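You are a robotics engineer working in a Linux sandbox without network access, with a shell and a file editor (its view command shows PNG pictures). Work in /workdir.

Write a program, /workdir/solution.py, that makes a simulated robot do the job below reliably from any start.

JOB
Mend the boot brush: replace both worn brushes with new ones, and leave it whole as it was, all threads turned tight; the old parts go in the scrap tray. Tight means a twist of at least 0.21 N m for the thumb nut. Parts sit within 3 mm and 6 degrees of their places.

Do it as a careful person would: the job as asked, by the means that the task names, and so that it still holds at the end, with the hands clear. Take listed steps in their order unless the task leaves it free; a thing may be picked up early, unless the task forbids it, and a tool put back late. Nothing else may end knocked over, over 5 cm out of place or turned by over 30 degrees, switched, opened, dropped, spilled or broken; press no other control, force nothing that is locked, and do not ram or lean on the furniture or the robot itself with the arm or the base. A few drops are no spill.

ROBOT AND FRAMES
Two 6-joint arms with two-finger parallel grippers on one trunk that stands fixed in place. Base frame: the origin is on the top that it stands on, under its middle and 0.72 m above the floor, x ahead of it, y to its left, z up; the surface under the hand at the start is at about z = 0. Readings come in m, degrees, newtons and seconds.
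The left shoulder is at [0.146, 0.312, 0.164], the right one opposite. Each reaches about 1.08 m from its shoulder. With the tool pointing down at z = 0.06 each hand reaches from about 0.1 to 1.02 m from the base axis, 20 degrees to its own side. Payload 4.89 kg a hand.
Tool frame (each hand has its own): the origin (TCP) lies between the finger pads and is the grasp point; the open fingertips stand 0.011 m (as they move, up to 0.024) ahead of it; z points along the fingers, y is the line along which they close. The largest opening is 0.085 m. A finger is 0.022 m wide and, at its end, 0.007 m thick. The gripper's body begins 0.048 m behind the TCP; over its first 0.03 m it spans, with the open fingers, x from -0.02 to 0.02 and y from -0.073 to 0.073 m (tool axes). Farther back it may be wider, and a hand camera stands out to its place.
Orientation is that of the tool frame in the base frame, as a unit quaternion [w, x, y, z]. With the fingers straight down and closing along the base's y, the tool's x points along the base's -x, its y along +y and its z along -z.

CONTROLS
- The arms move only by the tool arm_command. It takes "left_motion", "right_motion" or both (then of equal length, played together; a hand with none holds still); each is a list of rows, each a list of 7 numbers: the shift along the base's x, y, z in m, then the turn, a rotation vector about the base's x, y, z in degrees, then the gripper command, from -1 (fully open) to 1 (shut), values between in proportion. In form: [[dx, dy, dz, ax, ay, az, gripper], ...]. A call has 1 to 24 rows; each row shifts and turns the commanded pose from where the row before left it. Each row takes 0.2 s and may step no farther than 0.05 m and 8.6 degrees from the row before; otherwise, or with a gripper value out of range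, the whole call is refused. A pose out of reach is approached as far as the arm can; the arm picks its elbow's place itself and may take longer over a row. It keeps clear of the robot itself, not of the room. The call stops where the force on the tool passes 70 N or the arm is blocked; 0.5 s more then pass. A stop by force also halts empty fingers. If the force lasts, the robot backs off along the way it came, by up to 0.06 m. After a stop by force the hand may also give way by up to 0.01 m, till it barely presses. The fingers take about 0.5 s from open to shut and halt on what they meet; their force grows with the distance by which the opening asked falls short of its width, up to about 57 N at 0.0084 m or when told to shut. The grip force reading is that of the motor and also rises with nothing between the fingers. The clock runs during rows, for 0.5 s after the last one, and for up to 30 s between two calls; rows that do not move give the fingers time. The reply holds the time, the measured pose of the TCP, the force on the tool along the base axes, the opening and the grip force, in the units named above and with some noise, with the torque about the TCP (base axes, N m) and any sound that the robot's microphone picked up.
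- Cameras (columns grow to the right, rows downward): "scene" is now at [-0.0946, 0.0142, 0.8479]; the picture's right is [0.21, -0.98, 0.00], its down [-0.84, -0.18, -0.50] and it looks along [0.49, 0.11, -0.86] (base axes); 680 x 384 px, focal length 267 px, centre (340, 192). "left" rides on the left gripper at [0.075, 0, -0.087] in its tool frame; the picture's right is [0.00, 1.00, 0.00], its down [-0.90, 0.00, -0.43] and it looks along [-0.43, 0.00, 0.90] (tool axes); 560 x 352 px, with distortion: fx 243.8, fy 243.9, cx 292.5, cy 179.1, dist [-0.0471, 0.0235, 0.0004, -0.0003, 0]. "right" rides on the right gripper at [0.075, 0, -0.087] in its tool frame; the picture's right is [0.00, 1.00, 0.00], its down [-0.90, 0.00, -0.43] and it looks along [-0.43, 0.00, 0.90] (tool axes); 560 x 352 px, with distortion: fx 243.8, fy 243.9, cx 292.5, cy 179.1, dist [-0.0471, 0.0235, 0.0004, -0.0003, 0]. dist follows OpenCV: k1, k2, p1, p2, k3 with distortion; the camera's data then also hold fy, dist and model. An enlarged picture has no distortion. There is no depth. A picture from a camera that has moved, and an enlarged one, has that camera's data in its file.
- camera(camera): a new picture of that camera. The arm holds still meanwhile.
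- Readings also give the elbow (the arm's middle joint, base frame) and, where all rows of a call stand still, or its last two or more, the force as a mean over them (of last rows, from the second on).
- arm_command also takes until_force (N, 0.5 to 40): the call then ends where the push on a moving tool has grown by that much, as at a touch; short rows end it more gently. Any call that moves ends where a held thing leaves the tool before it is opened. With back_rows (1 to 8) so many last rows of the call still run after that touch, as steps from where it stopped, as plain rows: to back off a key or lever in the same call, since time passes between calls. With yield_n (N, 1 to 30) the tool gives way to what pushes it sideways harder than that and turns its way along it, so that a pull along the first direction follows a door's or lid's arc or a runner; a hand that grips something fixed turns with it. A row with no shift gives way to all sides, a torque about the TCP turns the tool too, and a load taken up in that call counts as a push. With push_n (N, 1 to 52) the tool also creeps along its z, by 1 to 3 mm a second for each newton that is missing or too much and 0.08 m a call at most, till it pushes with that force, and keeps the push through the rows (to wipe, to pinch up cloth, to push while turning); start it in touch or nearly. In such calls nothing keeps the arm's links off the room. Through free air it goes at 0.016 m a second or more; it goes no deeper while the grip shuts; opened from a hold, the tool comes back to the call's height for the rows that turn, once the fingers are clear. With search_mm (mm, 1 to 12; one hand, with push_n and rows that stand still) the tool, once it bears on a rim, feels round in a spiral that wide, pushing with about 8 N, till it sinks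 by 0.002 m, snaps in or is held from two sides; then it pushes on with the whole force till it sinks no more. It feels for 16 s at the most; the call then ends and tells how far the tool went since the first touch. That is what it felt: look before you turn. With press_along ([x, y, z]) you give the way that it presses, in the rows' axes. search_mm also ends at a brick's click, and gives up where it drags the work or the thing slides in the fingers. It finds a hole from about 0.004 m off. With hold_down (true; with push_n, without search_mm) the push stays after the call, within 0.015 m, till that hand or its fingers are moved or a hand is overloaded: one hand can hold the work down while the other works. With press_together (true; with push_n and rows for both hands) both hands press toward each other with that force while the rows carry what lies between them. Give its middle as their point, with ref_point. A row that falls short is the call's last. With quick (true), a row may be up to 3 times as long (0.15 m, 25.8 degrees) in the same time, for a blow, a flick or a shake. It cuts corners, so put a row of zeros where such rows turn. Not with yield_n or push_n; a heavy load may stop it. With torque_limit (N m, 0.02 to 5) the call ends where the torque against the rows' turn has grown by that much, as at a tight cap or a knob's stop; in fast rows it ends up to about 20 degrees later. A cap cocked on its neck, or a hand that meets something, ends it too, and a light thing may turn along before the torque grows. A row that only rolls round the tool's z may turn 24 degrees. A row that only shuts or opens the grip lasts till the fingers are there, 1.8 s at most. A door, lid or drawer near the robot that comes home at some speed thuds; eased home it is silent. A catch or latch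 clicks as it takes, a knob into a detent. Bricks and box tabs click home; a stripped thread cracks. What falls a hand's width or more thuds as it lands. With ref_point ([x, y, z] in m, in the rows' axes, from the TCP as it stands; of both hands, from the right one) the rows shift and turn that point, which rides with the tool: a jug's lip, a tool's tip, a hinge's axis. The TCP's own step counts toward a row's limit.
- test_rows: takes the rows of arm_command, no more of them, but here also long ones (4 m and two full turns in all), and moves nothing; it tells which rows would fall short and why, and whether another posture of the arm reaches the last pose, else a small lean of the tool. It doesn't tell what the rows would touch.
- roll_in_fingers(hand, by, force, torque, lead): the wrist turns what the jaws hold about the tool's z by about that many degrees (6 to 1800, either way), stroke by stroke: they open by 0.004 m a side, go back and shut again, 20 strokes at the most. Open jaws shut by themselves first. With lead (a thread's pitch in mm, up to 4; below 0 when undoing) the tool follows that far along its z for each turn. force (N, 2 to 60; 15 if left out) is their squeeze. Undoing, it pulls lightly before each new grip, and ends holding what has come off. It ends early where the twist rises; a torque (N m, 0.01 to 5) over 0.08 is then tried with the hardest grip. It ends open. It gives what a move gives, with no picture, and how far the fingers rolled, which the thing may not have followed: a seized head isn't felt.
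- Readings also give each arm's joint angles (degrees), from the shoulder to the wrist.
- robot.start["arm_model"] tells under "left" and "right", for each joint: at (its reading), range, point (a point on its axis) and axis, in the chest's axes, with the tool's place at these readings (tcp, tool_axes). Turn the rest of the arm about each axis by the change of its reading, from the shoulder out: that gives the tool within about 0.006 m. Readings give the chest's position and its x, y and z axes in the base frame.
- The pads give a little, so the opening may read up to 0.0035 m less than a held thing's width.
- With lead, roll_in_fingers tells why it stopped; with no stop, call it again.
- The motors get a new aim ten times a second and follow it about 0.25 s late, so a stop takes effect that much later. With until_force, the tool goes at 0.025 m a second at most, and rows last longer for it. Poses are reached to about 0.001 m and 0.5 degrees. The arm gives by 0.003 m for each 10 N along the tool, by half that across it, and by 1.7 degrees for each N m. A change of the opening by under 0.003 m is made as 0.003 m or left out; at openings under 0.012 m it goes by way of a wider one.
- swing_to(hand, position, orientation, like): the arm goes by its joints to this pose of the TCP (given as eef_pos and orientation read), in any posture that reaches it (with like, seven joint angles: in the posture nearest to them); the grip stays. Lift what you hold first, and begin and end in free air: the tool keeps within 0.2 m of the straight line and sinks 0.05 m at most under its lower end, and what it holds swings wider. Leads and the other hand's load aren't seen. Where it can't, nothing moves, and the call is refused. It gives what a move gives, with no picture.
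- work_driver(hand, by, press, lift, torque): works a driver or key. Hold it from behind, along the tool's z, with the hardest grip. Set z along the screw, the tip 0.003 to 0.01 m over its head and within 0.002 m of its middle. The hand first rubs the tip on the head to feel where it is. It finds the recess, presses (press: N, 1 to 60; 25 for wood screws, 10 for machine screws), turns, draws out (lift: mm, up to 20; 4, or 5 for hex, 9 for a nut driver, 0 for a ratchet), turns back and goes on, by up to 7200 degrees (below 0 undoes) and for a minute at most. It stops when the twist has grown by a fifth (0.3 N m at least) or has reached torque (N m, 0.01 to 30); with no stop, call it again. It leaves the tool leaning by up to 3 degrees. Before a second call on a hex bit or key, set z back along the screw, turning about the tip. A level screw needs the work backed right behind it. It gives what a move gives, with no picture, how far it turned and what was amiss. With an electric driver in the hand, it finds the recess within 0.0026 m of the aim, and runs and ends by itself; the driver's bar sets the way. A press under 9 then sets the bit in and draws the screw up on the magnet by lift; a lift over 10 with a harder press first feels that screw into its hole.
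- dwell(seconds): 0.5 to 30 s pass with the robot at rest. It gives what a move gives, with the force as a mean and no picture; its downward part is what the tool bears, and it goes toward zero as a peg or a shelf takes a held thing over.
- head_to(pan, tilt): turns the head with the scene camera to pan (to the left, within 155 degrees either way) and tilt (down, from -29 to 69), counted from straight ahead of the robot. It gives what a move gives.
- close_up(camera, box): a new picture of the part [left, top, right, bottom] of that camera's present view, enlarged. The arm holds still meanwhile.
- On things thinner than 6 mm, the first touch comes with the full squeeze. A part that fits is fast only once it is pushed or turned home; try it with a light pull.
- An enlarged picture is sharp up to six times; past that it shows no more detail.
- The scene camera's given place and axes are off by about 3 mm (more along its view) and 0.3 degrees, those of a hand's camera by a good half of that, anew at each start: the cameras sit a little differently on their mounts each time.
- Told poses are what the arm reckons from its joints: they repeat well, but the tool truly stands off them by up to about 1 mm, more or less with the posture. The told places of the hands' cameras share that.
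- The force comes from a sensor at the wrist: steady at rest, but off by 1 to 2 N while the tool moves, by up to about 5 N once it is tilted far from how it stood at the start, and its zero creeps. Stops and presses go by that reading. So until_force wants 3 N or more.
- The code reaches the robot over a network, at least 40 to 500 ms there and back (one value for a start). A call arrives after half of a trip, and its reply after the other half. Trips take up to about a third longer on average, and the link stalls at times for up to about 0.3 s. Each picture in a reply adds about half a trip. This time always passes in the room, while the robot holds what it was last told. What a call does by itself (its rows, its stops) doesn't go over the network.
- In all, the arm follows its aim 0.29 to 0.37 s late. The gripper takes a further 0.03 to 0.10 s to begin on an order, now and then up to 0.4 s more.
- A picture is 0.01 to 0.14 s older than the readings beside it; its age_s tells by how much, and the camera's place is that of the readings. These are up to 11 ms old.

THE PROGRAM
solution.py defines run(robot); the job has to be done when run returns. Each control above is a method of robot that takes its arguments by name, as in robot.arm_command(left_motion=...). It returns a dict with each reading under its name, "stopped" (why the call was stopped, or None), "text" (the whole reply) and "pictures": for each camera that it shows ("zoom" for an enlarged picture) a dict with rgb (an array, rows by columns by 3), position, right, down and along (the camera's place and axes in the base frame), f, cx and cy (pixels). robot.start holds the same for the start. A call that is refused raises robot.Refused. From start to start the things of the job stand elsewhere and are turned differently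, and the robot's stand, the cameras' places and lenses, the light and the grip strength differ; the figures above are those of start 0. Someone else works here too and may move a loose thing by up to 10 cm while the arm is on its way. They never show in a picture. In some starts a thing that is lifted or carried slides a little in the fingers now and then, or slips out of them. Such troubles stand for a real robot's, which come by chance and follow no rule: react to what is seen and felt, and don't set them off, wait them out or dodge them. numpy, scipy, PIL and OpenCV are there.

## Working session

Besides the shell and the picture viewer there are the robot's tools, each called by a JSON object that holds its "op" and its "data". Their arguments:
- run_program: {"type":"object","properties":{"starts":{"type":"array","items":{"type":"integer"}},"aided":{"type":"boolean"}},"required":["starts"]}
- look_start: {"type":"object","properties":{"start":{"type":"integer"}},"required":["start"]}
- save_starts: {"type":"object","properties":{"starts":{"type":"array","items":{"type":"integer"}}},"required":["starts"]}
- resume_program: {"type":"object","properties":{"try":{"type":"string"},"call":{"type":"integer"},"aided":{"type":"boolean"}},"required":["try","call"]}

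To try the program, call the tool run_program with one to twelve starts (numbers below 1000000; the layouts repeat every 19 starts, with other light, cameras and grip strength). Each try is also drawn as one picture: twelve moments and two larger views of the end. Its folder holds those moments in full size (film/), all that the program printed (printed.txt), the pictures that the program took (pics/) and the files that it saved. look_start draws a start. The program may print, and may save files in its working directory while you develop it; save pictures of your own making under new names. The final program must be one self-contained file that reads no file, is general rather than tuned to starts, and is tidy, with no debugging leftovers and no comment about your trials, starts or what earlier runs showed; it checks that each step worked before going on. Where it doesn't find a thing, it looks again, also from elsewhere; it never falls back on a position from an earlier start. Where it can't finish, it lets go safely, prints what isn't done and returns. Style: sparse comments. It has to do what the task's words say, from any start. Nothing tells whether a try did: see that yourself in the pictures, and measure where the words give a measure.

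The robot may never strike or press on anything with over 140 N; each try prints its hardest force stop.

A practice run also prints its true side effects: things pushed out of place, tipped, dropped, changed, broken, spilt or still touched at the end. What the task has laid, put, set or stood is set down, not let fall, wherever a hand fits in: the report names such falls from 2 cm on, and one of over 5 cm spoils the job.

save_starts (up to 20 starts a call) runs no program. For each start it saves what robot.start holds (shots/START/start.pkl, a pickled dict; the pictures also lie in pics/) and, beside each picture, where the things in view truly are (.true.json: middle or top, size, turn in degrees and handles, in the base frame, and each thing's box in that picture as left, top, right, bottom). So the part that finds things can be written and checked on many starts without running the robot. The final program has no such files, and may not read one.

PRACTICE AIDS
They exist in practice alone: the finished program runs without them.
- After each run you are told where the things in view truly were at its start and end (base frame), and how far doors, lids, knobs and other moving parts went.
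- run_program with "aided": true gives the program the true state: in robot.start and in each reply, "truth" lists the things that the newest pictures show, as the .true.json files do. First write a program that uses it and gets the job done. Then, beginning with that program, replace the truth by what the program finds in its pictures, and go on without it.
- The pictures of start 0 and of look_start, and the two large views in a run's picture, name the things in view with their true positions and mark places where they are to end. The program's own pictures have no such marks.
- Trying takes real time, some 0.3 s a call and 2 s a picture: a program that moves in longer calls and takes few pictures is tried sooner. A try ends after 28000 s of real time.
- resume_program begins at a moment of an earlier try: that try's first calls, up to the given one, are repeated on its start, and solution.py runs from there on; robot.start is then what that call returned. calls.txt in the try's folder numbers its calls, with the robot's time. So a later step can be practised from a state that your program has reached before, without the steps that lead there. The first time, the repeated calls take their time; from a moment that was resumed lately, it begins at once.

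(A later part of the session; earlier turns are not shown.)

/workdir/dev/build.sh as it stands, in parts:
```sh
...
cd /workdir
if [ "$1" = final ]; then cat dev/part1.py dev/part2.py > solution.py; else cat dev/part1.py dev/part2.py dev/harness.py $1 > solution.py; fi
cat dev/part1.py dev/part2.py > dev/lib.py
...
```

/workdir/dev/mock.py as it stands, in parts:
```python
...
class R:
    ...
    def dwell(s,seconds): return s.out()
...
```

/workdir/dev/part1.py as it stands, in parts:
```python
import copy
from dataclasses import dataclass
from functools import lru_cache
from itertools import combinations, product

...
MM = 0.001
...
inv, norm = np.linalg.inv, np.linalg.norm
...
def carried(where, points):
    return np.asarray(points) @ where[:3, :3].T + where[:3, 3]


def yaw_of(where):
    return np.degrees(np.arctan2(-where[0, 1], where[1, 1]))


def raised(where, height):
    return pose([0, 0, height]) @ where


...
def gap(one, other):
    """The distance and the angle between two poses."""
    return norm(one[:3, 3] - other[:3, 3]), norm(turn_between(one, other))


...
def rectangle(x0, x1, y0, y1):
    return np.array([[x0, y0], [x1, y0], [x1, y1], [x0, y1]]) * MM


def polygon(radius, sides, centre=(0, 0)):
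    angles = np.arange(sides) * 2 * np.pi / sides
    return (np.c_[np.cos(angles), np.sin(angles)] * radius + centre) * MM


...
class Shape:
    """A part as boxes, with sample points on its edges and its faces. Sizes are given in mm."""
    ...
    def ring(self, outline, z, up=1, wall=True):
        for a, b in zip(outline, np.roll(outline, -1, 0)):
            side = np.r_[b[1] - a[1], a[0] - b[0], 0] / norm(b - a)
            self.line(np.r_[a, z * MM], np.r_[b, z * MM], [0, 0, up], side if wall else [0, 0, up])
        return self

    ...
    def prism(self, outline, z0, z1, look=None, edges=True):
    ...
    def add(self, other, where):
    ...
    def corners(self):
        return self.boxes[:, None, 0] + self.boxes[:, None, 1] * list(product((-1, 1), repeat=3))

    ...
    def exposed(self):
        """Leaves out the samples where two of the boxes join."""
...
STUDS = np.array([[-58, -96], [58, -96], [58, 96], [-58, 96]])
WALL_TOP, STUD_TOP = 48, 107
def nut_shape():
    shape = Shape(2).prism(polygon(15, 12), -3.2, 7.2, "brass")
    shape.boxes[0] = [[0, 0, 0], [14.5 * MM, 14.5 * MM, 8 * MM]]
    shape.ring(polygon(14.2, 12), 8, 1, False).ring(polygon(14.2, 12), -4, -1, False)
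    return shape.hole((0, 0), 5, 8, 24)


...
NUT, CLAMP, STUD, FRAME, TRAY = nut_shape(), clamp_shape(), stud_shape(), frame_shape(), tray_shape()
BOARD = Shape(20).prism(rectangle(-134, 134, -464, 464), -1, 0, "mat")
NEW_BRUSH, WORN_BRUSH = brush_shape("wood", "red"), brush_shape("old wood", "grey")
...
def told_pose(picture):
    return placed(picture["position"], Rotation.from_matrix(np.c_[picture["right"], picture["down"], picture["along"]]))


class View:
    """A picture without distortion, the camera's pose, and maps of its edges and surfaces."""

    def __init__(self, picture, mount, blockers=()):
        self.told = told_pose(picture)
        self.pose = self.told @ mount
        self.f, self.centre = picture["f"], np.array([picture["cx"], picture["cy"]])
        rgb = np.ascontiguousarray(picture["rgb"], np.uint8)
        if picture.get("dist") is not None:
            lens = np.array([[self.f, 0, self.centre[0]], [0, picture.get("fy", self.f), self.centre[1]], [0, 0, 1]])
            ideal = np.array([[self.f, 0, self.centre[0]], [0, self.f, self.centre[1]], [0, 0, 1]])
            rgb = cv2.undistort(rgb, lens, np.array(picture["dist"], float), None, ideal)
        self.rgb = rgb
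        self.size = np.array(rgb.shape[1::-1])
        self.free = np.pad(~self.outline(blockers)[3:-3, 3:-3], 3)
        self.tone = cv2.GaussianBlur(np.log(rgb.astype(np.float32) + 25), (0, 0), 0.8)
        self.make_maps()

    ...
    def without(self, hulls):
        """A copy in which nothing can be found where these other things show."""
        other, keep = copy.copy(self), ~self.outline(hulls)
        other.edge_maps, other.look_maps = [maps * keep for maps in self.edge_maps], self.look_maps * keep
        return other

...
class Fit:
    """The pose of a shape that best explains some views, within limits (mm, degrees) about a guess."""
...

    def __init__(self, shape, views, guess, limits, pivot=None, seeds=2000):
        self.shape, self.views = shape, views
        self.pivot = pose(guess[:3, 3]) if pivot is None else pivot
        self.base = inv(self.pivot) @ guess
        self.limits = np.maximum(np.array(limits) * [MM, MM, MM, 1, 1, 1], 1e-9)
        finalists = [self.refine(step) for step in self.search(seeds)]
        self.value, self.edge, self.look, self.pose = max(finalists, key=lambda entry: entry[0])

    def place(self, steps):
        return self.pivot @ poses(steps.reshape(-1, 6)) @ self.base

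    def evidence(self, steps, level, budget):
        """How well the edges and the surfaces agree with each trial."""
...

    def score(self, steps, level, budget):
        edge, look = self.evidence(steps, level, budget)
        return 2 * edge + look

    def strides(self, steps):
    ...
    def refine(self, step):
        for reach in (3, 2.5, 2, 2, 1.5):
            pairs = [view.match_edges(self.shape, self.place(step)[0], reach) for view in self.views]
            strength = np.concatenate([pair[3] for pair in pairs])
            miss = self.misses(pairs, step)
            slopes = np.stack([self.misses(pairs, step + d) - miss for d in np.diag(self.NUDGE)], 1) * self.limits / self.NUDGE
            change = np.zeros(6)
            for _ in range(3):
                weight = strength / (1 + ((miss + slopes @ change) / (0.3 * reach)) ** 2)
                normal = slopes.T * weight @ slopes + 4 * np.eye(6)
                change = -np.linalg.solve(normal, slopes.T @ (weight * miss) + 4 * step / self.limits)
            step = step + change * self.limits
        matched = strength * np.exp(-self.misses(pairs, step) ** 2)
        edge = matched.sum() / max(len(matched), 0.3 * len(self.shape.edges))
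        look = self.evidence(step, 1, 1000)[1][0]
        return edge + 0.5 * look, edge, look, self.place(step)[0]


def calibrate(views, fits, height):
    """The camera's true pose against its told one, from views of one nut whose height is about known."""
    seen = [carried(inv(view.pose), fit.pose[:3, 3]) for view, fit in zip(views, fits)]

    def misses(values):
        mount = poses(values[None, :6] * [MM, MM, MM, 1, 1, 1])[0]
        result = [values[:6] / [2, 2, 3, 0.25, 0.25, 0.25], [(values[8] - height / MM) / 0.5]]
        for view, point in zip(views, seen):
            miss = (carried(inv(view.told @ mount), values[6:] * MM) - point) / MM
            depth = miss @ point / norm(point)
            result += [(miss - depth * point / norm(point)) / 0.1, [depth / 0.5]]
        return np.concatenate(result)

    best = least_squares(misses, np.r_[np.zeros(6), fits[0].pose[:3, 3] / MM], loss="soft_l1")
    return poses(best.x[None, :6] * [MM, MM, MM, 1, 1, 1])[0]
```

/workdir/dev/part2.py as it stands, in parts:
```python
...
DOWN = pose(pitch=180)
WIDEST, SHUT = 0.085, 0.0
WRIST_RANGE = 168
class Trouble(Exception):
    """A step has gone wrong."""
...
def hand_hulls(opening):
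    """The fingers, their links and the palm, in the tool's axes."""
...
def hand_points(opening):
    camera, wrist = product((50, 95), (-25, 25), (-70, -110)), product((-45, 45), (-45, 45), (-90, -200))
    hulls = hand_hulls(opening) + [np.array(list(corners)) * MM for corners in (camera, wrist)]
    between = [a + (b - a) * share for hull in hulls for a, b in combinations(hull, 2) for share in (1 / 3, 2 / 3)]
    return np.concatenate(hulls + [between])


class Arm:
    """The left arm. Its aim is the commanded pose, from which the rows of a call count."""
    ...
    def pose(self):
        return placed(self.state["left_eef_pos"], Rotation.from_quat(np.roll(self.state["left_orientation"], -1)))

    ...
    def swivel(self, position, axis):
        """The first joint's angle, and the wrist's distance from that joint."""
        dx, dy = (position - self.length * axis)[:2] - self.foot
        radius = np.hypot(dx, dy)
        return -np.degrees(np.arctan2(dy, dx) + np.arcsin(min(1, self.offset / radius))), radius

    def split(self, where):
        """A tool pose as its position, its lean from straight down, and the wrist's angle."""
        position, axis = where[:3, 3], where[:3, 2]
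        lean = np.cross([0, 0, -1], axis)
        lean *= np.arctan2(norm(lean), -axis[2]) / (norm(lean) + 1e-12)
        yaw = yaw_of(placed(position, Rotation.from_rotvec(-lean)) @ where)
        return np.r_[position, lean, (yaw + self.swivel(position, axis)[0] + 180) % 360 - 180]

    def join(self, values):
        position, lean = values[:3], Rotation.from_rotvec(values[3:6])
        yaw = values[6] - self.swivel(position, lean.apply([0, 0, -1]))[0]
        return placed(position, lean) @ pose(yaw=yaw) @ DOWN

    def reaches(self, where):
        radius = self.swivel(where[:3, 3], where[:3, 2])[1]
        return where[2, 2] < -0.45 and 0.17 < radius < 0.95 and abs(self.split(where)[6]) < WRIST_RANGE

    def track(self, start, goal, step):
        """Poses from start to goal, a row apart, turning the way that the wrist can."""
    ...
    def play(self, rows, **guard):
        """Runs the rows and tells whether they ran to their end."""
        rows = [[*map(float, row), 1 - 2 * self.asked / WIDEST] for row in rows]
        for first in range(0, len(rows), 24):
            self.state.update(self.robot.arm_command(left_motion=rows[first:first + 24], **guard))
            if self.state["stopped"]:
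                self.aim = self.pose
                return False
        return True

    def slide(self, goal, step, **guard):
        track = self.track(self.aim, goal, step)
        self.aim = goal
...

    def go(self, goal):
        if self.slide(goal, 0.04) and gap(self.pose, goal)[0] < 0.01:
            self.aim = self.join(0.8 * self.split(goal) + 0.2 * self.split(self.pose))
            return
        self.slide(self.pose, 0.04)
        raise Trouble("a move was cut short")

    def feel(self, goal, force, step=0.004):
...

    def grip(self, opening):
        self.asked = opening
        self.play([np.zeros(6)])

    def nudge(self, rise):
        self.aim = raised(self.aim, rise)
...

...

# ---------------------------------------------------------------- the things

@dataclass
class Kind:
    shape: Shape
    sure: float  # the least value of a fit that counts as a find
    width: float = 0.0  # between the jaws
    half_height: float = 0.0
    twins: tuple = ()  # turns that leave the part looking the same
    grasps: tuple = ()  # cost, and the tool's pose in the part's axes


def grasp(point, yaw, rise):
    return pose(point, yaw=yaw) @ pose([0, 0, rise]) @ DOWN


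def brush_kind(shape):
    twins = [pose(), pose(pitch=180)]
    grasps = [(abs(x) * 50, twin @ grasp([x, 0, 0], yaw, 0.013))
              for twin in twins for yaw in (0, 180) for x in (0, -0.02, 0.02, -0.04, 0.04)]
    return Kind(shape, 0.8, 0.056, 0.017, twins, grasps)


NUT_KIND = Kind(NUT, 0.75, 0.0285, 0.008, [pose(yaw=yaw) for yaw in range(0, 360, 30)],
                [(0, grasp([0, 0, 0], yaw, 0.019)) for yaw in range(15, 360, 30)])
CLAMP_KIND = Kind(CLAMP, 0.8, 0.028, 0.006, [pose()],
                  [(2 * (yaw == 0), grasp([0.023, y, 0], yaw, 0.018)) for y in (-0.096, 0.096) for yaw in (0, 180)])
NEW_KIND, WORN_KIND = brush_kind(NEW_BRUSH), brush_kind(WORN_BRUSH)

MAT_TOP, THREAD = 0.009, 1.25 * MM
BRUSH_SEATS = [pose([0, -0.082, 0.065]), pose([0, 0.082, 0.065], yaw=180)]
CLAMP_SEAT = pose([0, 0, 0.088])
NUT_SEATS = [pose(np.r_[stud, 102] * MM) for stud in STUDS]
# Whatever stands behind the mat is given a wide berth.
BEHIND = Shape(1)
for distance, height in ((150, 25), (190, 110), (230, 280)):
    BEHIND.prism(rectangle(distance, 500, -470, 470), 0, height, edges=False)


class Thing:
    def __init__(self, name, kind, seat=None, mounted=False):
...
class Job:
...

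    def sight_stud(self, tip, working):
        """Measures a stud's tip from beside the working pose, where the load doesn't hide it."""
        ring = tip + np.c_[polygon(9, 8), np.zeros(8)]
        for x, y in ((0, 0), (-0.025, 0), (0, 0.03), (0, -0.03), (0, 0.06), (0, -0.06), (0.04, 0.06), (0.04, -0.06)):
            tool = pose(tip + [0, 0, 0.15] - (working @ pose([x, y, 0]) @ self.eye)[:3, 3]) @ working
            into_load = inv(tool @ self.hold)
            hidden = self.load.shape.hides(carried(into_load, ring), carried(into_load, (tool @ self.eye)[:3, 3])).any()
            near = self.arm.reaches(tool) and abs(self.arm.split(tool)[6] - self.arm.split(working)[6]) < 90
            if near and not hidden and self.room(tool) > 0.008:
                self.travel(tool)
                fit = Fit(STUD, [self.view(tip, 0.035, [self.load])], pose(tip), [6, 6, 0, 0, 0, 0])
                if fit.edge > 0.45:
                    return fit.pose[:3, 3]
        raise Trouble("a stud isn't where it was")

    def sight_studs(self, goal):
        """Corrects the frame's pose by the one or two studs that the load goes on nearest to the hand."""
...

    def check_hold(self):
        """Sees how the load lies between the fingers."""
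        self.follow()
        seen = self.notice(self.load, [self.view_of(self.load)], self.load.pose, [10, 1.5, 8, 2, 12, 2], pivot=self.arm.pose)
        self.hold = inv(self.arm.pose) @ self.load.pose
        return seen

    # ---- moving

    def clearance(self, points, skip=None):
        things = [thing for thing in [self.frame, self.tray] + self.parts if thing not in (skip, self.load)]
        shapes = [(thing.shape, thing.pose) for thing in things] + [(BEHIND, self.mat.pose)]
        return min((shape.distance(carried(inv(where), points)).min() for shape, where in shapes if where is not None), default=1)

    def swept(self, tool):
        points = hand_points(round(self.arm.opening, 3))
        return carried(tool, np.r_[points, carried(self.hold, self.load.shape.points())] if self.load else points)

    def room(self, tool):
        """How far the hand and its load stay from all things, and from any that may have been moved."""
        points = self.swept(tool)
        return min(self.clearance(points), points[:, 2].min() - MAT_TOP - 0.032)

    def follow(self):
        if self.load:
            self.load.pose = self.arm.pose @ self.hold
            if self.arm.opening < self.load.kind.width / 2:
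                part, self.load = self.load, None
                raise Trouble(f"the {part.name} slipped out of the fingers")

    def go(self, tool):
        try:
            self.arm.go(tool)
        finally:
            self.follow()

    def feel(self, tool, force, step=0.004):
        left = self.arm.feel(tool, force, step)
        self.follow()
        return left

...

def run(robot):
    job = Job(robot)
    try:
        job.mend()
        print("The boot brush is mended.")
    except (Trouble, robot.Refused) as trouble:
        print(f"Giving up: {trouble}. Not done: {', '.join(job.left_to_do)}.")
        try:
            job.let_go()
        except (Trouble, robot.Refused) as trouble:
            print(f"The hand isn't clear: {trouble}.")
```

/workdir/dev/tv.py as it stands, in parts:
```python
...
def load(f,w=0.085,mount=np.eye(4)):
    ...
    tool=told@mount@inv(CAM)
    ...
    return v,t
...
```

```bash
cd /workdir && cp dev/part1.py /tmp/part1_old.py && cp dev/part2.py /tmp/part2_old.py && python - <<'E'
import re
p=open('dev/part1.py').read()
def sub(a,b,s,n=1):
    assert s.count(a)>=1,a
    return s.replace(a,b) if n==0 else s.replace(a,b,n)
p=sub('''    def __init__(self, picture, mount, blockers=()):
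        self.told = told_pose(picture)
        self.pose = self.told @ mount
''','''    def __init__(self, picture, where, blockers=()):
        self.pose = where
''',p)
p=sub('''    def __init__(self, shape, views, guess, limits, pivot=None, seeds=2000):
        self.shape, self.views = shape, views
''','''    def __init__(self, shape, views, guess, limits, seeds=2000, pivot=None, clearance=None):
        self.shape, self.views, self.clearance = shape, views, clearance
''',p)
p=sub('''    def score(self, steps, level, budget):
        edge, look = self.evidence(steps, level, budget)
        return 2 * edge + look
''','''    def buried(self, steps):
        """Whether each trial puts the shape inside another thing."""
        if self.clearance is None:
            return 0
        trials = self.place(steps)
        cores = self.shape.boxes[:, 0] @ trials[:, :3, :3].transpose(0, 2, 1) + trials[:, None, :3, 3]
        return (self.clearance(cores) < 0.002).any(1)

    def score(self, steps, level, budget):
        edge, look = self.evidence(steps, level, budget)
        return 2 * edge + look - 3 * self.buried(steps)
''',p)
p=sub("return edge + 0.5 * look, edge, look, self.place(step)[0]","return edge + 0.5 * look - np.sum(self.buried(step)), edge, look, self.place(step)[0]",p)
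p=sub('''def calibrate(views, fits, height):
    """The camera's true pose against its told one, from views of one nut whose height is about known."""''','''def camera_drift(tools, views, eye):
    """How the camera's told place is shifted against the arm's own readings, from views at several turns of the wrist."""
    terms = np.concatenate([np.c_[tool[:2, :2], np.eye(2)] for tool in tools])
    gaps = np.concatenate([(view.pose - tool @ eye)[:2, 3] for tool, view in zip(tools, views)])
    return np.r_[np.linalg.solve(terms.T @ terms + 0.05 * np.eye(4), terms.T @ gaps)[2:], 0]


def camera_mount(views, fits, height):
    """The camera's true pose against its told one, from views of one nut whose height is about known."""''',p)
p=sub("inv(view.told @ mount)","inv(view.pose @ mount)",p)
p=sub('''    shape.ring(polygon(14.2, 12), 8, 1, False).ring(polygon(14.2, 12), -4, -1, False)
''','''    shape.ring(polygon(14.2, 12), 8, 1, False).ring(polygon(14.2, 12), -4, -1, False).ring(polygon(9, 24), -8, -1, False)
''',p)
open('dev/part1.py','w').write(p)

s=open('dev/part2.py').read()
head=s[:s.index('# ---------------------------------------------------------------- the things')]
head=sub('''    camera, wrist = product((50, 95), (-25, 25), (-70, -110)), product((-45, 45), (-45, 45), (-90, -200))
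    hulls = hand_hulls(opening) + [np.array(list(corners)) * MM for corners in (camera, wrist)]
''','''    camera, wrist = product((50, 95), (-25, 25), (-70, -110)), product((-45, 45), (-45, 45), (-90, -300))
    hulls = hand_hulls(opening) + [np.array(list(corners)) * MM for corners in (camera, wrist)]
''',head)
head=sub('''        radius = self.swivel(where[:3, 3], where[:3, 2])[1]
        return where[2, 2] < -0.45 and 0.17 < radius < 0.95 and abs(self.split(where)[6]) < WRIST_RANGE
''','''        """A steep lean goes only to the right, where the forearm stays high."""
        x, y, z = where[:3, 2]
        leans_well = z < -0.7 or (z < -0.45 and y > 0 and abs(x) < 0.2)
        return leans_well and 0.17 < self.swivel(where[:3, 3], where[:3, 2])[1] < 0.95 and abs(self.split(where)[6]) < WRIST_RANGE
''',head)
head=sub('''            if self.state["stopped"]:
''','''            if self.state["stopped"] or "out of reach" in self.state["text"]:
''',head)
head=sub('''        if self.slide(goal, 0.04) and gap(self.pose, goal)[0] < 0.01:
            self.aim = self.join(0.8 * self.split(goal) + 0.2 * self.split(self.pose))
            return
        self.slide(self.pose, 0.04)
        raise Trouble("a move was cut short")
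''','''        if not self.slide(goal, 0.04) or gap(self.pose, goal)[0] > 0.01:
            self.aim = self.pose
            raise Trouble("a move was cut short")
        self.aim = self.join(0.8 * self.split(goal) + 0.2 * self.split(self.pose))
''',head)
head=sub('''    def grip(self, opening):
''','''    def settle(self):
        self.state.update(self.robot.dwell(seconds=0.5))

    def grip(self, opening):
''',head)
body='''# ---------------------------------------------------------------- the things

@dataclass
class Kind:
    shape: Shape
    sure: float  # the least value of a fit that counts as a find
    twins: tuple = ()  # turns that leave the part looking the same
    grasps: tuple = ()  # cost, width between the jaws, and the tool's pose in the part's axes
    rests: tuple = ()  # the ways in which it can lie, the right one first
    tilts: tuple = ()  # ways to set it down that bring it nearer to the right one

    @property
    def half_height(self):
        return self.rests[0][2, 3]


def grasp(point, yaw, rise, lean=0):
    return pose(point, pitch=lean, yaw=yaw) @ pose([0, 0, rise]) @ DOWN


NUT_WIDTH = 0.0285


def nut_kind():
    twins, flat = [pose(yaw=yaw) for yaw in range(0, 360, 30)], pose(yaw=15)
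    grasps = [(cost, NUT_WIDTH, twin @ grasp([0, 0, 0], 15, rise, lean)) for twin in twins
              for cost, rise, lean in ((0, 0.019, 0), (10, 0.021, 90), (12, 0.021, -90), (20, 0.021, 150))]
    on_edge = pose([0, 0, 0.0145], pitch=90) @ flat
    rests = [pose([0, 0, 0.008]), pose([0, 0, 0.008], pitch=180), on_edge]
    return Kind(NUT, 0.75, twins, grasps, rests, [pose([0, 0, 0.0135], pitch=50) @ flat, on_edge])


def brush_kind(shape):
    twins, places = [pose(), pose(pitch=180)], (0, -0.02, 0.02, -0.04, 0.04)
    grasps = [(abs(x) * 50, 0.056, twin @ grasp([x, 0, 0], yaw, 0.013)) for twin in twins for yaw in (0, 180) for x in places]
    grasps += [(15 + abs(x) * 50, width, pose(roll=roll) @ grasp([x, 0, 0], yaw, 0.028))
               for roll, width in ((90, 0.034), (-90, 0.028)) for yaw in (0, 180) for x in places]
    rests = [pose([0, 0, 0.017]), pose([0, 0, 0.028], roll=90), pose([0, 0, 0.028], roll=-90)]
    return Kind(shape, 0.8, twins, grasps, rests, [pose([0, 0, 0.029], roll=roll) for roll in (32, -32)])


def clamp_kind():
    grasps = [(2 * (yaw == 0), 0.028, grasp([0.023, y, 0], yaw, 0.018)) for y in (-0.096, 0.096) for yaw in (0, 180)]
    return Kind(CLAMP, 0.8, [pose()], grasps, [pose([0, 0, 0.006])])


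NUT_KIND, CLAMP_KIND, NEW_KIND, WORN_KIND = nut_kind(), clamp_kind(), brush_kind(NEW_BRUSH), brush_kind(WORN_BRUSH)

MAT_TOP, THREAD = 0.009, 1.25 * MM
BRUSH_SEATS = [pose([0, -0.082, 0.065]), pose([0, 0.082, 0.065], yaw=180)]
CLAMP_SEAT = pose([0, 0, 0.088])
NUT_SEATS = [pose(np.r_[stud, 102] * MM) for stud in STUDS]


def berth_shape():
    """The room left to whatever stands behind the mat."""
    shape = Shape(1)
    for distance, height in ((150, 25), (190, 110), (230, 280)):
        shape.prism(rectangle(distance, 500, -470, 470), 0, height, edges=False)
    return shape


BERTH = berth_shape()


class Thing:
    def __init__(self, name, kind, seat=None, mounted=False):
        self.name, self.kind, self.shape = name, kind, kind.shape
        self.seat, self.mounted = seat, mounted
        self.pose = None

    def hulls(self):
        return list(carried(self.pose, self.shape.corners()))


# ---------------------------------------------------------------- the job

HOVER = 0.045
SNUG, TIGHT = 0.1, 0.38  # N m


class Job:
    def __init__(self, robot):
        self.robot, self.arm = robot, Arm(robot)
        self.lens = robot.start["pictures"]["left"]
        self.eye, self.drift, self.mount = inv(self.arm.pose) @ told_pose(self.lens), pose(), pose()
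        self.mat, self.frame = Thing("mat", Kind(BOARD, 0.7)), Thing("frame", Kind(FRAME, 0.6))
        self.tray = Thing("scrap tray", Kind(TRAY, 0.75))
        self.nuts = [Thing("thumb nut", NUT_KIND, seat, True) for seat in NUT_SEATS]
        self.clamp = Thing("clamp", CLAMP_KIND, CLAMP_SEAT, True)
        self.worn = [Thing("worn brush", WORN_KIND, seat, True) for seat in BRUSH_SEATS]
        self.new = [Thing("new brush", NEW_KIND, seat) for seat in BRUSH_SEATS]
        self.parts = [self.clamp] + self.worn + self.new + self.nuts
        self.load, self.hold = None, None
        self.left_to_do = []

    # ---- looking

    def view(self, centre=None, span=None, hidden=()):
        """A picture by the hand's camera; with a centre, enlarged to that span round it."""
        if centre is None:
            picture = self.robot.camera(camera="left")["pictures"]["left"]
        else:
            local, size = carried(inv(self.arm.pose @ self.eye), centre), np.array(self.lens["rgb"].shape[1::-1])
            half = np.clip(self.lens["f"] * span / 2 / abs(local[2]), 28, 150) * np.array([1.6, 1])
            middle = np.clip(self.lens["f"] * local[:2] / local[2] + [self.lens["cx"], self.lens["cy"]], half, size - half)
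            picture = self.robot.close_up(camera="left", box=[*map(int, np.r_[middle - half, middle + half])])["pictures"]["zoom"]
        hand = [carried(self.arm.pose, hull) for hull in hand_hulls(round(self.arm.opening, 3))]
        where = inv(self.drift) @ told_pose(picture) @ self.mount
        return View(picture, where, hand + [hull for thing in hidden for hull in thing.hulls()])

    def view_of(self, part, where, span=0.06):
        return self.view(where[:3, 3], span) if part.kind is NUT_KIND else self.view()

    def stand_over(self, x, y, z):
        """Brings the camera to this place, looking down."""
        tool = pose(pitch=15) @ DOWN
        self.travel(pose(np.array([x, np.clip(y, -0.3, 0.7), z]) - (tool @ self.eye)[:3, 3]) @ tool)

    def look_down(self, x, y, z):
        self.stand_over(x, y, z)
        return self.view()

    def notice(self, thing, views, guess, limits, seeds=2000, **options):
        """Takes over the thing's pose from the views if it shows there."""
        fit = Fit(thing.shape, views, guess, limits, seeds, **options)
        if fit.value >= thing.kind.sure:
            thing.pose = fit.pose
        return fit.value >= thing.kind.sure

    def observe(self, part):
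        views = [self.view_of(part, part.pose)]
        if part.kind is NUT_KIND:
            return self.notice(part, views, part.pose, [15, 15, 9, 1, 1, 15])
        if part.mounted:
            return self.notice(part, views, part.pose, [20, 20, 8, 6, 6, 15])
        return self.notice(part, views, part.pose, [100, 100, 6, 6, 6, 25], 20000, clearance=partial(self.clearance, skip=part))

    def assembly(self):
        shape = Shape(8).add(FRAME, pose())
        for part in [self.clamp] + self.worn + self.new:
            if part.mounted:
                shape.add(part.shape, part.seat)
        return shape.exposed()

    def move_frame(self, where):
        for part in self.parts:
            if part.mounted:
                part.pose = where @ (part.seat if self.frame.pose is None else inv(self.frame.pose) @ part.pose)
        self.frame.pose = where

    def find_frame(self, views):
        known = self.frame.pose is not None
        guess, limits = (self.frame.pose, [120, 120, 0, 0, 0, 45]) if known else (self.mat.pose, [150, 450, 0, 0, 0, 180])
        fit = Fit(self.assembly(), views, guess, limits, 30000)
        unmoved = known and np.less(gap(fit.pose, self.frame.pose), (0.006, 2)).all()
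        if not unmoved and fit.value >= self.frame.kind.sure:
            self.move_frame(fit.pose)
        return unmoved or fit.value >= self.frame.kind.sure

    def find_tray(self, views):
        rims = [carried(self.mat.pose, np.c_[rectangle(x - 8, x + 8, -470, 470), np.zeros(4)]) for x in (-138, 138)]
        views = [view.without(rims + self.frame.hulls()) for view in views]
        return self.notice(self.tray, views, self.mat.pose, [150, 500, 0, 0, 0, 90], 30000)

    def find_new_brushes(self, views):
        hidden = self.frame.hulls()
        for brush in self.new:
            guess = raised(self.mat.pose, brush.kind.half_height)
            if not self.notice(brush, [view.without(hidden) for view in views], guess, [180, 600, 5, 6, 6, 180], 45000):
                return False
            hidden += brush.hulls()
        return True

    def survey(self):
        for x, y, z in ((0.36, 0.14, 0.5), (0.41, 0.2, 0.47), (0.33, 0.08, 0.43)):
            views = [self.look_down(x, y + side, z) for side in (0.26, -0.26)]
            if self.mat.pose is None:
                self.notice(self.mat, views, pose([0.37, 0.1, MAT_TOP]), [150, 250, 0, 0, 0, 30], 10000)
            if self.mat.pose is not None and self.find_frame(views) and self.find_tray(views):
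                if self.new[1].pose is not None or self.find_new_brushes(views):
                    return
        raise Trouble("the boot brush, the tray and the new brushes aren't all to be seen")

    def identify(self, part, views, middle, reach):
        """The best fit round a place, of all the ways in which the part can lie, on the mat or on other things."""
        guesses = [(pose([*middle[:2], MAT_TOP - 0.003]) @ rest, [*reach[:2], 7, 3, 3, 180]) for rest in part.kind.rests]
        guesses += [(pose(middle - rest[:3, 3]) @ rest, [*reach, 35, 35, 180]) for rest in part.kind.rests]
        fits = [Fit(part.shape, views, *guess, 20000, clearance=partial(self.clearance, skip=part)) for guess in guesses]
        return max(fits, key=lambda fit: fit.value)

    def search(self, part):
        """Looks for a part from where it was ever farther along the mat, and at each likely place from closer by."""
        fits, (x, y, _) = [], self.mat.pose[:3, 3]
        for station in sorted(y + np.arange(-0.4, 0.5, 0.2), key=lambda station: abs(station - part.pose[1, 3])):
            views = [self.look_down(x + 0.03 * side, station + 0.07 * side, 0.38) for side in (-1, 1)]
            rough = self.identify(part, views, np.array([x, station, 0.07]), (200, 140, 60))
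            if rough.value > part.kind.sure - 0.25:
                views, (near_x, near_y, near_z) = [], rough.pose[:3, 3]
                for side in (-1, 1):
                    self.stand_over(max(near_x - 0.03 * side, 0.3), near_y + 0.06 * side, near_z + 0.27)
                    views.append(self.view_of(part, rough.pose, 0.1))
                fits.append(self.identify(part, views, rough.pose[:3, 3], (25, 25, 25)))
                if fits[-1].value > part.kind.sure + 0.15:
                    break
        best = max(fits, key=lambda fit: fit.value, default=None)
        if best and best.value >= part.kind.sure:
            part.pose = best.pose
            part.mounted = any(np.less(gap(raised(seat, (part.pose - seat)[2, 3]), part.pose), (0.005, 16)).all()
                               for seat in self.seats(part))

    def locate(self, part):
        x, y, z = part.pose[:3, 3]
        self.stand_over(max(x, 0.3), y, min(z, 0.13) + 0.27)
        if not self.observe(part):
            self.search(part)

    def calibrate(self):
        nut, sights = self.nuts[0], []
        self.drift, self.mount = pose(), pose()
        for x, y, wrist in ((0.07, 0, 0), (0.03, 0.08, 0), (0.03, -0.08, 0), (0, 0, 0), (0, 0, 130), (0.07, 0, 160), (0, 0, -130)):
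            over = self.arm.join(np.r_[raised(nut.pose, 0.05)[:3, 3], 0, 0, 0, wrist])
            tool = over @ pose([-x, y, 0])
            if self.arm.reaches(tool):
                self.travel(tool)
                self.arm.settle()
                view = self.view_of(nut, nut.pose)
                fit = Fit(NUT, [view], nut.pose, [12, 12, 8, 0, 0, 15])
                if fit.value >= nut.kind.sure:
                    sights.append((self.arm.pose, view, fit))
        if len(sights) < 5:
            raise Trouble("the first thumb nut doesn't show clearly")
        tools, views, fits = zip(*sights)
        self.drift = pose(camera_drift(tools, views, self.eye))
        self.mount = camera_mount(views, fits, MAT_TOP + nut.seat[2, 3])

'''
i,j=s.index('    def sight_stud(self'),s.index('    def check_hold(self')
body+=s[i:j]
body+='''    def check_hold(self):
        """Sees how the load lies between the fingers."""
        self.follow()
        views = [self.view_of(self.load, self.load.pose)]
        seen = any(self.notice(self.load, views, self.load.pose, limits, seeds, pivot=self.arm.pose)
                   for limits, seeds in (([12, 1.5, 10, 2, 14, 2], 3000), ([30, 2, 20, 6, 45, 4], 15000)))
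        self.hold = inv(self.arm.pose) @ self.load.pose
        return seen

    # ---- moving

    def clearance(self, points, skip=None):
        """From each point to the nearest thing."""
        things = [thing for thing in [self.frame, self.tray] + self.parts if thing not in (skip, self.load)]
        gaps = [thing.shape.distance(carried(inv(thing.pose), points)) for thing in things if thing.pose is not None]
        return np.min(gaps + [points[..., 2] + 0.003], 0)

    def berth(self, points):
        return 1 if self.mat.pose is None else BERTH.distance(carried(inv(self.mat.pose), points)).min()

    def room(self, tool):
        """How far the hand and its load stay from all things, and from any that may have been moved."""
        points = hand_points(round(self.arm.opening, 3))
        points = carried(tool, np.r_[points, carried(self.hold, self.load.shape.points())] if self.load else points)
        return min(self.clearance(points).min(), self.berth(points), points[:, 2].min() - MAT_TOP - 0.032)

    def finger_room(self, part, where, tool, opening):
        """How far the open hand stays from other things at a part in that place, and from the berth."""
        points = np.concatenate([carried(tool @ pose([0, 0, -back]), hand_points(round(opening, 3))) for back in (0, 0.01)])
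        ground = min(MAT_TOP, carried(where, part.shape.edges[:, 0])[:, 2].min())
        return min(self.clearance(points, part).min(), points[:, 2].min() - ground + 0.004), self.berth(points)

    def follow(self):
        if self.load:
            self.load.pose = self.arm.pose @ self.hold
            if self.arm.opening < 0.008:
                part, self.load = self.load, None
                raise Trouble(f"the {part.name} slipped out of the fingers")

    def go(self, tool):
        try:
            self.arm.go(tool)
        finally:
            self.follow()

    def feel(self, tool, force, step=0.004):
        left = self.arm.feel(tool, force, step)
        self.follow()
        return left

    def travel(self, goal):
        """Up, across at the lowest clear height, and down."""
        ends = self.arm.aim, goal
        lowest = max(end[2, 3] for end in ends)
        for height in np.arange(lowest, max(lowest + MM, 0.4), 0.01):
            way = [raised(end, height - end[2, 3]) for end in ends]
            if all(self.room(tool) > 0.016 for tool in self.arm.track(*way, 0.02)):
                break
        for tool in way + [goal]:
            if np.greater(gap(self.arm.aim, tool), (0.002, 1)).any():
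                self.go(tool)

    # ---- handling

    def plan_grasp(self, part, goals, wrist):
        """The tool pose, width and opening that leave most room, and that suit one of the goals if any can."""
        options = []
        for cost, width, grip in part.kind.grasps:
            tool = part.pose @ grip
            if self.arm.reaches(tool):
                cost += abs(self.arm.split(tool)[6] - wrist) / 300 + 10 * abs(tool[2, 1]) + 20 * (not self.suited(goals, inv(grip)))
                for play in (0.007, 0.004):
                    room, berth = self.finger_room(part, part.pose, tool, width + 2 * play)
                    if room > 0:
                        options.append((cost - (min(room, play) + play / 4 + min(berth, 0)) / MM, tool, width, width + 2 * play))
        if not options:
            raise Trouble(f"there is no room to take the {part.name}")
        return min(options, key=lambda option: option[0])[1:]

    def suited(self, goals, hold):
        """The goals that the arm can bring a part to, held like this; those that need least turning first."""
        tools = [(goal, goal @ inv(hold)) for goal in goals]
        costs = [(abs(self.arm.split(tool)[6] - self.arm.wrist), goal) for goal, tool in tools if self.arm.reaches(tool)]
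        return [goal for _, goal in sorted(costs, key=lambda entry: entry[0])]

    def nearest(self, goals):
        goals = self.suited(goals, self.hold)
        if not goals:
            raise Trouble(f"the {self.load.name} can't be turned the right way")
        return goals[0]

    def approach(self, part, goals, wrist):
        """Hovers over the part until a last look shows it under the hand; gives the grasp and its width."""
        for _ in range(4):
            tool, _, opening = self.plan_grasp(part, goals, wrist)
            if abs(self.arm.asked - opening) > MM:
                self.arm.grip(opening)
            self.travel(tool @ pose([0, 0, -HOVER]))
            if not self.observe(part):
                break
            seen, width, needed = self.plan_grasp(part, goals, wrist)
            if needed == opening and np.less(gap(seen, tool), (0.01, 35)).all():
                return seen, width
        raise Trouble(f"the {part.name} isn't where it was")

    def take_hold(self, part, goals=(), wrist=None):
        tool, width = self.approach(part, goals, self.arm.wrist if wrist is None else wrist)
        self.go(tool @ pose([0, 0, -0.035]))
        if self.feel(tool, 8) > 0.003 and self.feel(tool, 8) > 0.003:
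            raise Trouble(f"the fingers met something on the way to the {part.name}")
        self.arm.grip(SHUT)
        if abs(self.arm.opening - width) > 0.003:
            raise Trouble(f"the fingers missed the {part.name}")

    def lift(self, part):
        """Raises the gripped part, clear of the studs if it is on them."""
        self.load, self.hold, start = part, inv(self.arm.pose) @ part.pose, self.arm.aim
        points = carried(inv(self.frame.pose) @ part.pose, part.shape.points())
        height = STUD_TOP * MM + 0.008 - points[:, 2].min() if FRAME.distance(points).min() < 0.005 else 0.0
        goal, was_mounted, part.mounted = raised(start, max(height, 0.015)), part.mounted, False
        if self.feel(goal, 9) > 0.003 and self.feel(goal, 6) > 0.003:
            self.feel(start, 12)
            self.release()
            part.mounted = was_mounted
            raise Trouble(f"the {part.name} is stuck")

    def fetch(self, part, goals):
        """Takes the part so that it can be brought to one of the goals, regripping it if need be."""
        for _ in range(5):
            if self.load is not part:
                self.take_hold(part, goals)
                self.lift(part)
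            if self.suited(goals, self.hold):
                return
            self.set_aside()
        raise Trouble(f"the {part.name} can't be turned the right way")

    def bring(self, goal, height, accuracy):
        """Brings the load to a height over its goal, by how it is seen to lie in the fingers."""
        self.travel(raised(goal, height + 0.02) @ inv(self.hold))
        for _ in range(4):
            seen = self.check_hold()
            misses = carried(raised(goal, height) - self.load.pose, self.load.shape.corners())
            if norm(misses[..., :2], axis=-1).max() < accuracy and abs(misses[..., 2]).max() < accuracy + MM:
                break
            self.go(raised(goal, height) @ inv(self.load.pose) @ self.arm.aim)
        return seen

    def release(self):
        self.load = None
        self.arm.grip(min(WIDEST, self.arm.opening + 0.01))
        self.go(self.arm.aim @ pose([0, 0, -HOVER]))

    def set_down(self, goal):
        part = self.load
        self.bring(goal, 0.03, 2.5 * MM)
        bottom = raised(self.arm.aim, -0.035)
        if self.feel(bottom, 4, 0.003) > 0.009 and self.feel(bottom, 6, 0.002) > 0.012:
            self.go(raised(self.arm.aim, 0.03))
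            raise Trouble(f"something lies where the {part.name} was to go")
        self.release()
        if not self.observe(part):
            self.locate(part)

    def lying(self, part, rest, x=0.0, y=0.0, yaws=(0, 90, 180, 270)):
        return [self.mat.pose @ pose([x, y, 0], yaw=yaw) @ rest @ twin for yaw in yaws for twin in part.kind.twins]

    def free_spot(self):
        """A bare place on the mat for the load: nuts along its near edge, large parts along the far one."""
        part, points = self.load, self.load.shape.points()
        frame, tray = ((inv(self.mat.pose) @ thing.pose)[1, 3] for thing in (self.frame, self.tray))
        now = yaw_of(inv(self.mat.pose) @ part.pose)
        for rest in [part.kind.rests[0], *part.kind.tilts]:
            flat, small = rest is part.kind.rests[0], part.kind is NUT_KIND
            wanted = (-0.11, tray) if flat and small else (0.11 * flat, (frame + tray) / 2)
            yaws = [yaw for yaw in (0, 90, 180, 270) if self.suited(self.lying(part, rest, *wanted, [yaw]), self.hold)]
            spots = product(np.arange(-0.11, 0.111, 0.005), np.arange(-0.44, 0.441, 0.005), yaws[:1] if flat and small else yaws)
            for x, y, yaw in sorted(spots, key=lambda spot: 5 * abs(spot[0] - wanted[0]) + abs(spot[1] - wanted[1])
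                                    + abs((spot[2] - now + 180) % 360 - 180) / 200):
                taken = carried(pose([x, y, 0], yaw=yaw) @ rest, points)
                on_mat = (abs(taken[:, :2]) < BOARD.boxes[0, 1, :2] - 0.008).all()
                if on_mat and self.clearance(carried(self.mat.pose, taken), bench=False).min() > (0.022 if small else 0.014):
                    for goal in self.suited(self.lying(part, rest, x, y, [yaw]), self.hold):
                        if min(self.finger_room(part, goal, goal @ inv(self.hold), self.arm.opening + 0.014)) > 0.003:
                            return goal
        raise Trouble(f"there is no free place for the {part.name}")

    def set_aside(self):
        self.set_down(self.free_spot())

    def seats(self, part):
        return [self.frame.pose @ part.seat @ twin for twin in part.kind.twins]

    def seated(self, part, tolerance):
        return any(np.less(gap(part.pose, seat), (tolerance, 4)).all() for seat in self.seats(part))

    def thread_on(self, part, short=0.0):
        """Lowers a part over its studs, to so far short of its seat."""
        self.fetch(part, self.seats(part))
        height = STUD_TOP * MM - part.seat[2, 3] + part.kind.half_height + 0.007
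        for _ in range(3):
            self.sight_studs(self.nearest(self.seats(part)))
            if not self.bring(self.nearest(self.seats(part)), height, 0.7 * MM):
                raise Trouble(f"the {part.name} lies askew in the fingers")
            over = self.arm.aim
            bottom = raised(over, short - height - 0.003)
            entered = self.feel(raised(over, -0.0105), 5, 0.0012) < 0.002
            down = entered and any(self.feel(bottom, force, 0.002) < 0.005 for force in (5, 10))
            if down or (self.feel(over, 16) > 0.003 and self.feel(bottom, 10)):
                part.mounted = True
                return self.release()
        raise Trouble(f"the {part.name} doesn't go on")

    def press_home(self, part):
        """Presses with the fingertips where a part hangs highest on its studs."""
        spots = carried(inv(part.pose) @ self.frame.pose, np.c_[STUDS * [0.6, 1], np.zeros(4)] * MM) * [1, 1, 0]
        highest = max(carried(part.pose, spots[part.shape.distance(spots) < 0]), key=lambda spot: spot[2])
        over = pose(highest + [0, 0, part.kind.half_height + 0.045], yaw=yaw_of(self.frame.pose) % 180 + 90) @ DOWN
        over = over if self.arm.reaches(over) else over @ pose(yaw=180)
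        self.arm.grip(SHUT)
        self.travel(over)
        self.feel(raised(over, -0.05), 12)
        self.go(over)
        self.arm.grip(WIDEST)

    # ---- nuts

    def over_seat(self, nut):
        return nut.pose[2, 3] - (self.frame.pose @ nut.seat)[2, 3]

    def wind(self, wrist):
        """Opens and turns the hand towards a wrist angle, by whole flats of the nut."""
        self.arm.roll(30 * int((wrist - self.arm.wrist) / 30), NUT_WIDTH + 0.012)

    def unscrew(self, nut):
        self.take_hold(nut, wrist=-WRIST_RANGE)
        opening = SHUT
        for _ in range(14):
            turn = WRIST_RANGE - self.arm.wrist
            if not self.arm.roll(turn, opening, THREAD * turn / 360, torque_limit=1.5):
                raise Trouble("a thumb nut doesn't turn")
            nut.pose = raised(nut.pose, THREAD * turn / 360) @ pose(yaw=turn)
            if self.over_seat(nut) > 5 * THREAD:
                self.arm.grip(SHUT)
                before = self.arm.pose[2, 3]
                self.arm.nudge(0.003)
                if self.arm.pose[2, 3] - before > 0.002:
                    nut.pose = raised(nut.pose, 0.003)
                    return self.lift(nut)
                self.arm.nudge(-0.003)
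            self.wind(-WRIST_RANGE)
            opening = NUT_WIDTH - 0.0015
        raise Trouble("a thumb nut doesn't come free")

    def run_down(self, nut):
        """Turns a nut down to the clamp with a light grip, and eases it again till all four are on."""
        self.take_hold(nut, wrist=WRIST_RANGE)
        left = self.over_seat(nut)
        for _ in range(10):
            turn = -WRIST_RANGE - self.arm.wrist
            sink = np.clip(left + 0.5 * MM, 0, THREAD * -turn / 360)
            left -= sink
            if not self.arm.roll(turn, NUT_WIDTH - 0.0015, -sink, torque_limit=SNUG):
                self.arm.roll(min(30, WRIST_RANGE - self.arm.wrist), SHUT)
                break
            self.wind(WRIST_RANGE)
        self.release()
        nut.pose = raised(self.frame.pose @ nut.seat, 0.004)
        if not self.observe(nut) or self.over_seat(nut) > 2 * MM:
            nut.mounted = self.over_seat(nut) < 5 * THREAD
            raise Trouble("a thumb nut hasn't run down to the clamp")

    # ---- the steps

    def find_parts(self):
        self.survey()
        self.calibrate()

    def take_off(self, part):
        if part.mounted and part.kind is NUT_KIND:
            self.unscrew(part)
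        self.fetch(part, self.lying(part, part.kind.rests[0]))
        self.set_aside()

    def slots(self, brush):
        slot = self.tray.pose @ pose([0, 0.037 * np.sign(brush.seat[1, 3]), 0.004 + brush.kind.half_height])
        return [slot @ pose(yaw=yaw) @ twin for yaw in (0, 180) for twin in brush.kind.twins]

    def in_tray(self, brush):
        points = carried(inv(self.tray.pose) @ brush.pose, brush.shape.points())
        return (abs(points).max(0) < [0.118, 0.093, 0.048]).all()

    def scrap(self, brush):
        self.fetch(brush, self.slots(brush))
        self.travel(pose([0, 0.16, 0.14]) @ self.nearest(self.slots(brush)) @ inv(self.hold))
        fit = Fit(TRAY, [self.view(hidden=self.worn)], self.tray.pose, [110, 110, 0, 0, 0, 20], 10000)
        if fit.value >= self.tray.kind.sure and gap(fit.pose, self.tray.pose)[0] > 0.015:
            self.tray.pose = fit.pose
        self.set_down(self.nearest(self.slots(brush)))
        x, y, _ = self.tray.pose[:3, 3]
        if not self.find_tray([self.look_down(x, y + side, 0.38) for side in (0.02, 0.16)]) or not self.in_tray(brush):
            raise Trouble("a worn brush doesn't lie in the tray")

    def put_on(self, part):
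        self.thread_on(part)
        for _ in range(2):
            if self.observe(part) and not self.seated(part, 0.002):
                self.press_home(part)
            else:
                break
        if not self.observe(part) or not self.seated(part, 0.003):
            raise Trouble(f"the {part.name} doesn't lie on its seat")

    def screw_on(self, nut):
        if not nut.mounted:
            self.thread_on(nut, 6 * THREAD)
        self.run_down(nut)

    def tighten(self, nut):
        self.take_hold(nut, wrist=60)
        for _ in range(5):
            turn = max(-66, -WRIST_RANGE - self.arm.wrist)
            if not self.arm.roll(turn, SHUT, rate=3, torque_limit=TIGHT) and "torque" in self.arm.state["text"]:
                return self.release()
            self.wind(90)
        raise Trouble("a thumb nut doesn't get tight")

    def look_over(self):
        self.survey()
        for brush in self.worn:
            self.locate(brush)
            if not self.in_tray(brush):
                self.scrap(brush)

    def let_go(self):
        """Sets down what the hand holds, if need be right where it is, and draws the hand back."""
        if self.load:
            with suppress(Trouble):
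                self.set_aside()
        if self.load:
            self.feel(raised(self.arm.aim, MAT_TOP - self.arm.aim[2, 3]), 5)
        if self.arm.asked < self.arm.opening + 0.003 or self.arm.aim[2, 3] < 0.15:
            self.release()
        self.arm.grip(WIDEST if self.arm.aim[2, 3] > 0.2 else self.arm.asked)

    def take_stock(self, parts):
        self.survey()
        for part in self.parts:
            if part in parts or not part.mounted:
                self.locate(part)

    def attempt(self, step, *parts):
        for tries in range(1, 6):
            try:
                if tries > 1:
                    self.let_go()
                    self.take_stock(parts)
                return step(*parts)
            except (Trouble, self.robot.Refused) as trouble:
                if tries == 5:
                    raise
                print(f"Trying again: {trouble}.")

    def mend(self):
        crosswise = [self.nuts[k] for k in (0, 2, 1, 3)]
        plan = {
            "find the parts": [(self.arm.park_other,), (self.find_parts,)],
            "take off the thumb nuts": [(self.take_off, nut) for nut in self.nuts],
            "take off the clamp": [(self.take_off, self.clamp)],
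            "scrap the worn brushes": [(self.scrap, brush) for brush in self.worn],
            "fit the new brushes": [(self.put_on, brush) for brush in self.new],
            "put the clamp back": [(self.put_on, self.clamp)],
            "screw on the thumb nuts": [(self.screw_on, nut) for nut in crosswise],
            "tighten the thumb nuts": [(self.tighten, nut) for nut in crosswise],
            "look the work over": [(self.look_over,)],
        }
        self.left_to_do = list(plan)
        for title, steps in plan.items():
            for step in steps:
                self.attempt(*step)
            self.left_to_do.remove(title)


'''
body+=s[s.index('def run(robot):'):]
body=body.replace("self.clearance(carried(self.mat.pose, taken), bench=False)","self.clearance(carried(self.mat.pose, taken))")
body=sub('''        return np.min(gaps + [points[..., 2] + 0.003], 0)''','''        return np.min(gaps + [np.ones(points.shape[:-1])], 0)''',body)
body=sub("Fit(STUD, [self.view(tip, 0.035, [self.load])], pose(tip), [6, 6, 0, 0, 0, 0])","Fit(STUD, [self.view(tip, 0.035, [self.load])], pose(tip), [6, 6, 0, 0, 0, 0])",body)
open('dev/part2.py','w').write(head+body)
p=open('dev/part1.py').read()
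p=sub("from dataclasses import dataclass\nfrom functools import lru_cache\n","from contextlib import suppress\nfrom dataclasses import dataclass\nfrom functools import lru_cache, partial\n",p)
open('dev/part1.py','w').write(p)
E
grep -h "lift " -A1 runs/014_start*/log.txt | grep -c "stop"; grep -h "lift " -A1 runs/014_start*/log.txt | grep "  >" | sed 's/.* F //; s/M.*//' | tr -d '\n' | cut -c1-1200
```

```text
0
[-0.3, 0.3, -1.2] [0.4, 0.3, -0.7] [-0.1, 0.3, -0.9] [-0.1, 0.0, -0.9] [-0.5, 0.0, -2.1] [0.7, 0.4, -1.5] [0.2, 0.3, -1.6] [-0.2, 0.7, -1.9] [0.0, 0.9, -1.4] [-0.5, 0.4, -2.0] [0.2, 0.4, -1.2] [-0.2, 0.4, -0.9] [-0.3, 0.4, -1.3] [-0.2, 0.6, -0.8] [-0.5, 0.4, -1.9] [-0.5, 1.0, -1.4] [-0.3, 0.7, -1.5] [-0.6, 0.6, -1.2] [-0.5, 0.6, -1.6] [-0.4, 1.2, -2.3] [-0.9, 0.7, -1.0] [-1.0, 1.1, -0.7] [-0.6, 0.2, -0.7] [-0.7, 0.8, -0.6] [-0.2, -0.9, -0.9] [-0.6, -0.9, -0.7] [-0.4, -0.6, -0.2] [-0.1, -0.4, -0.6] [-0.1, -0.6, -2.3] [-0.3, -0.7, -1.6] [-0.1, -0.5, -1.3] [-0.4, -0.4, -1.4] [-1.0, -0.8, -1.3] [-0.6, -1.0, -1.9] [-0.4, -1.2, -0.6] [-0.3, -1.2, -1.2] [-0.9, -1.4, -1.1] [-1.0, -1.5, -0.9] [0.1, 1.0, -1.4] [-0.5, 0.5, -1.1] [-0.1, 0.3, -0.9] [0.1, 0.7, -1.2] [-0.6, 1.3, -2.3] [-0.4, 0.6, -2.0] [-0.2, 0.4, -1.7] [-0.2, 0.5, -2.3] [-0.4, 0.1, -1.5] [-0.8, 0.3, -2.3] [-0.3, -0.2, -2.0] [-0.4, 0.6, -1.5] [-0.3, 0.7, -1.7] [0.1, 0.4, -0.8] [0.2, 1.1, -1.1] 
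```

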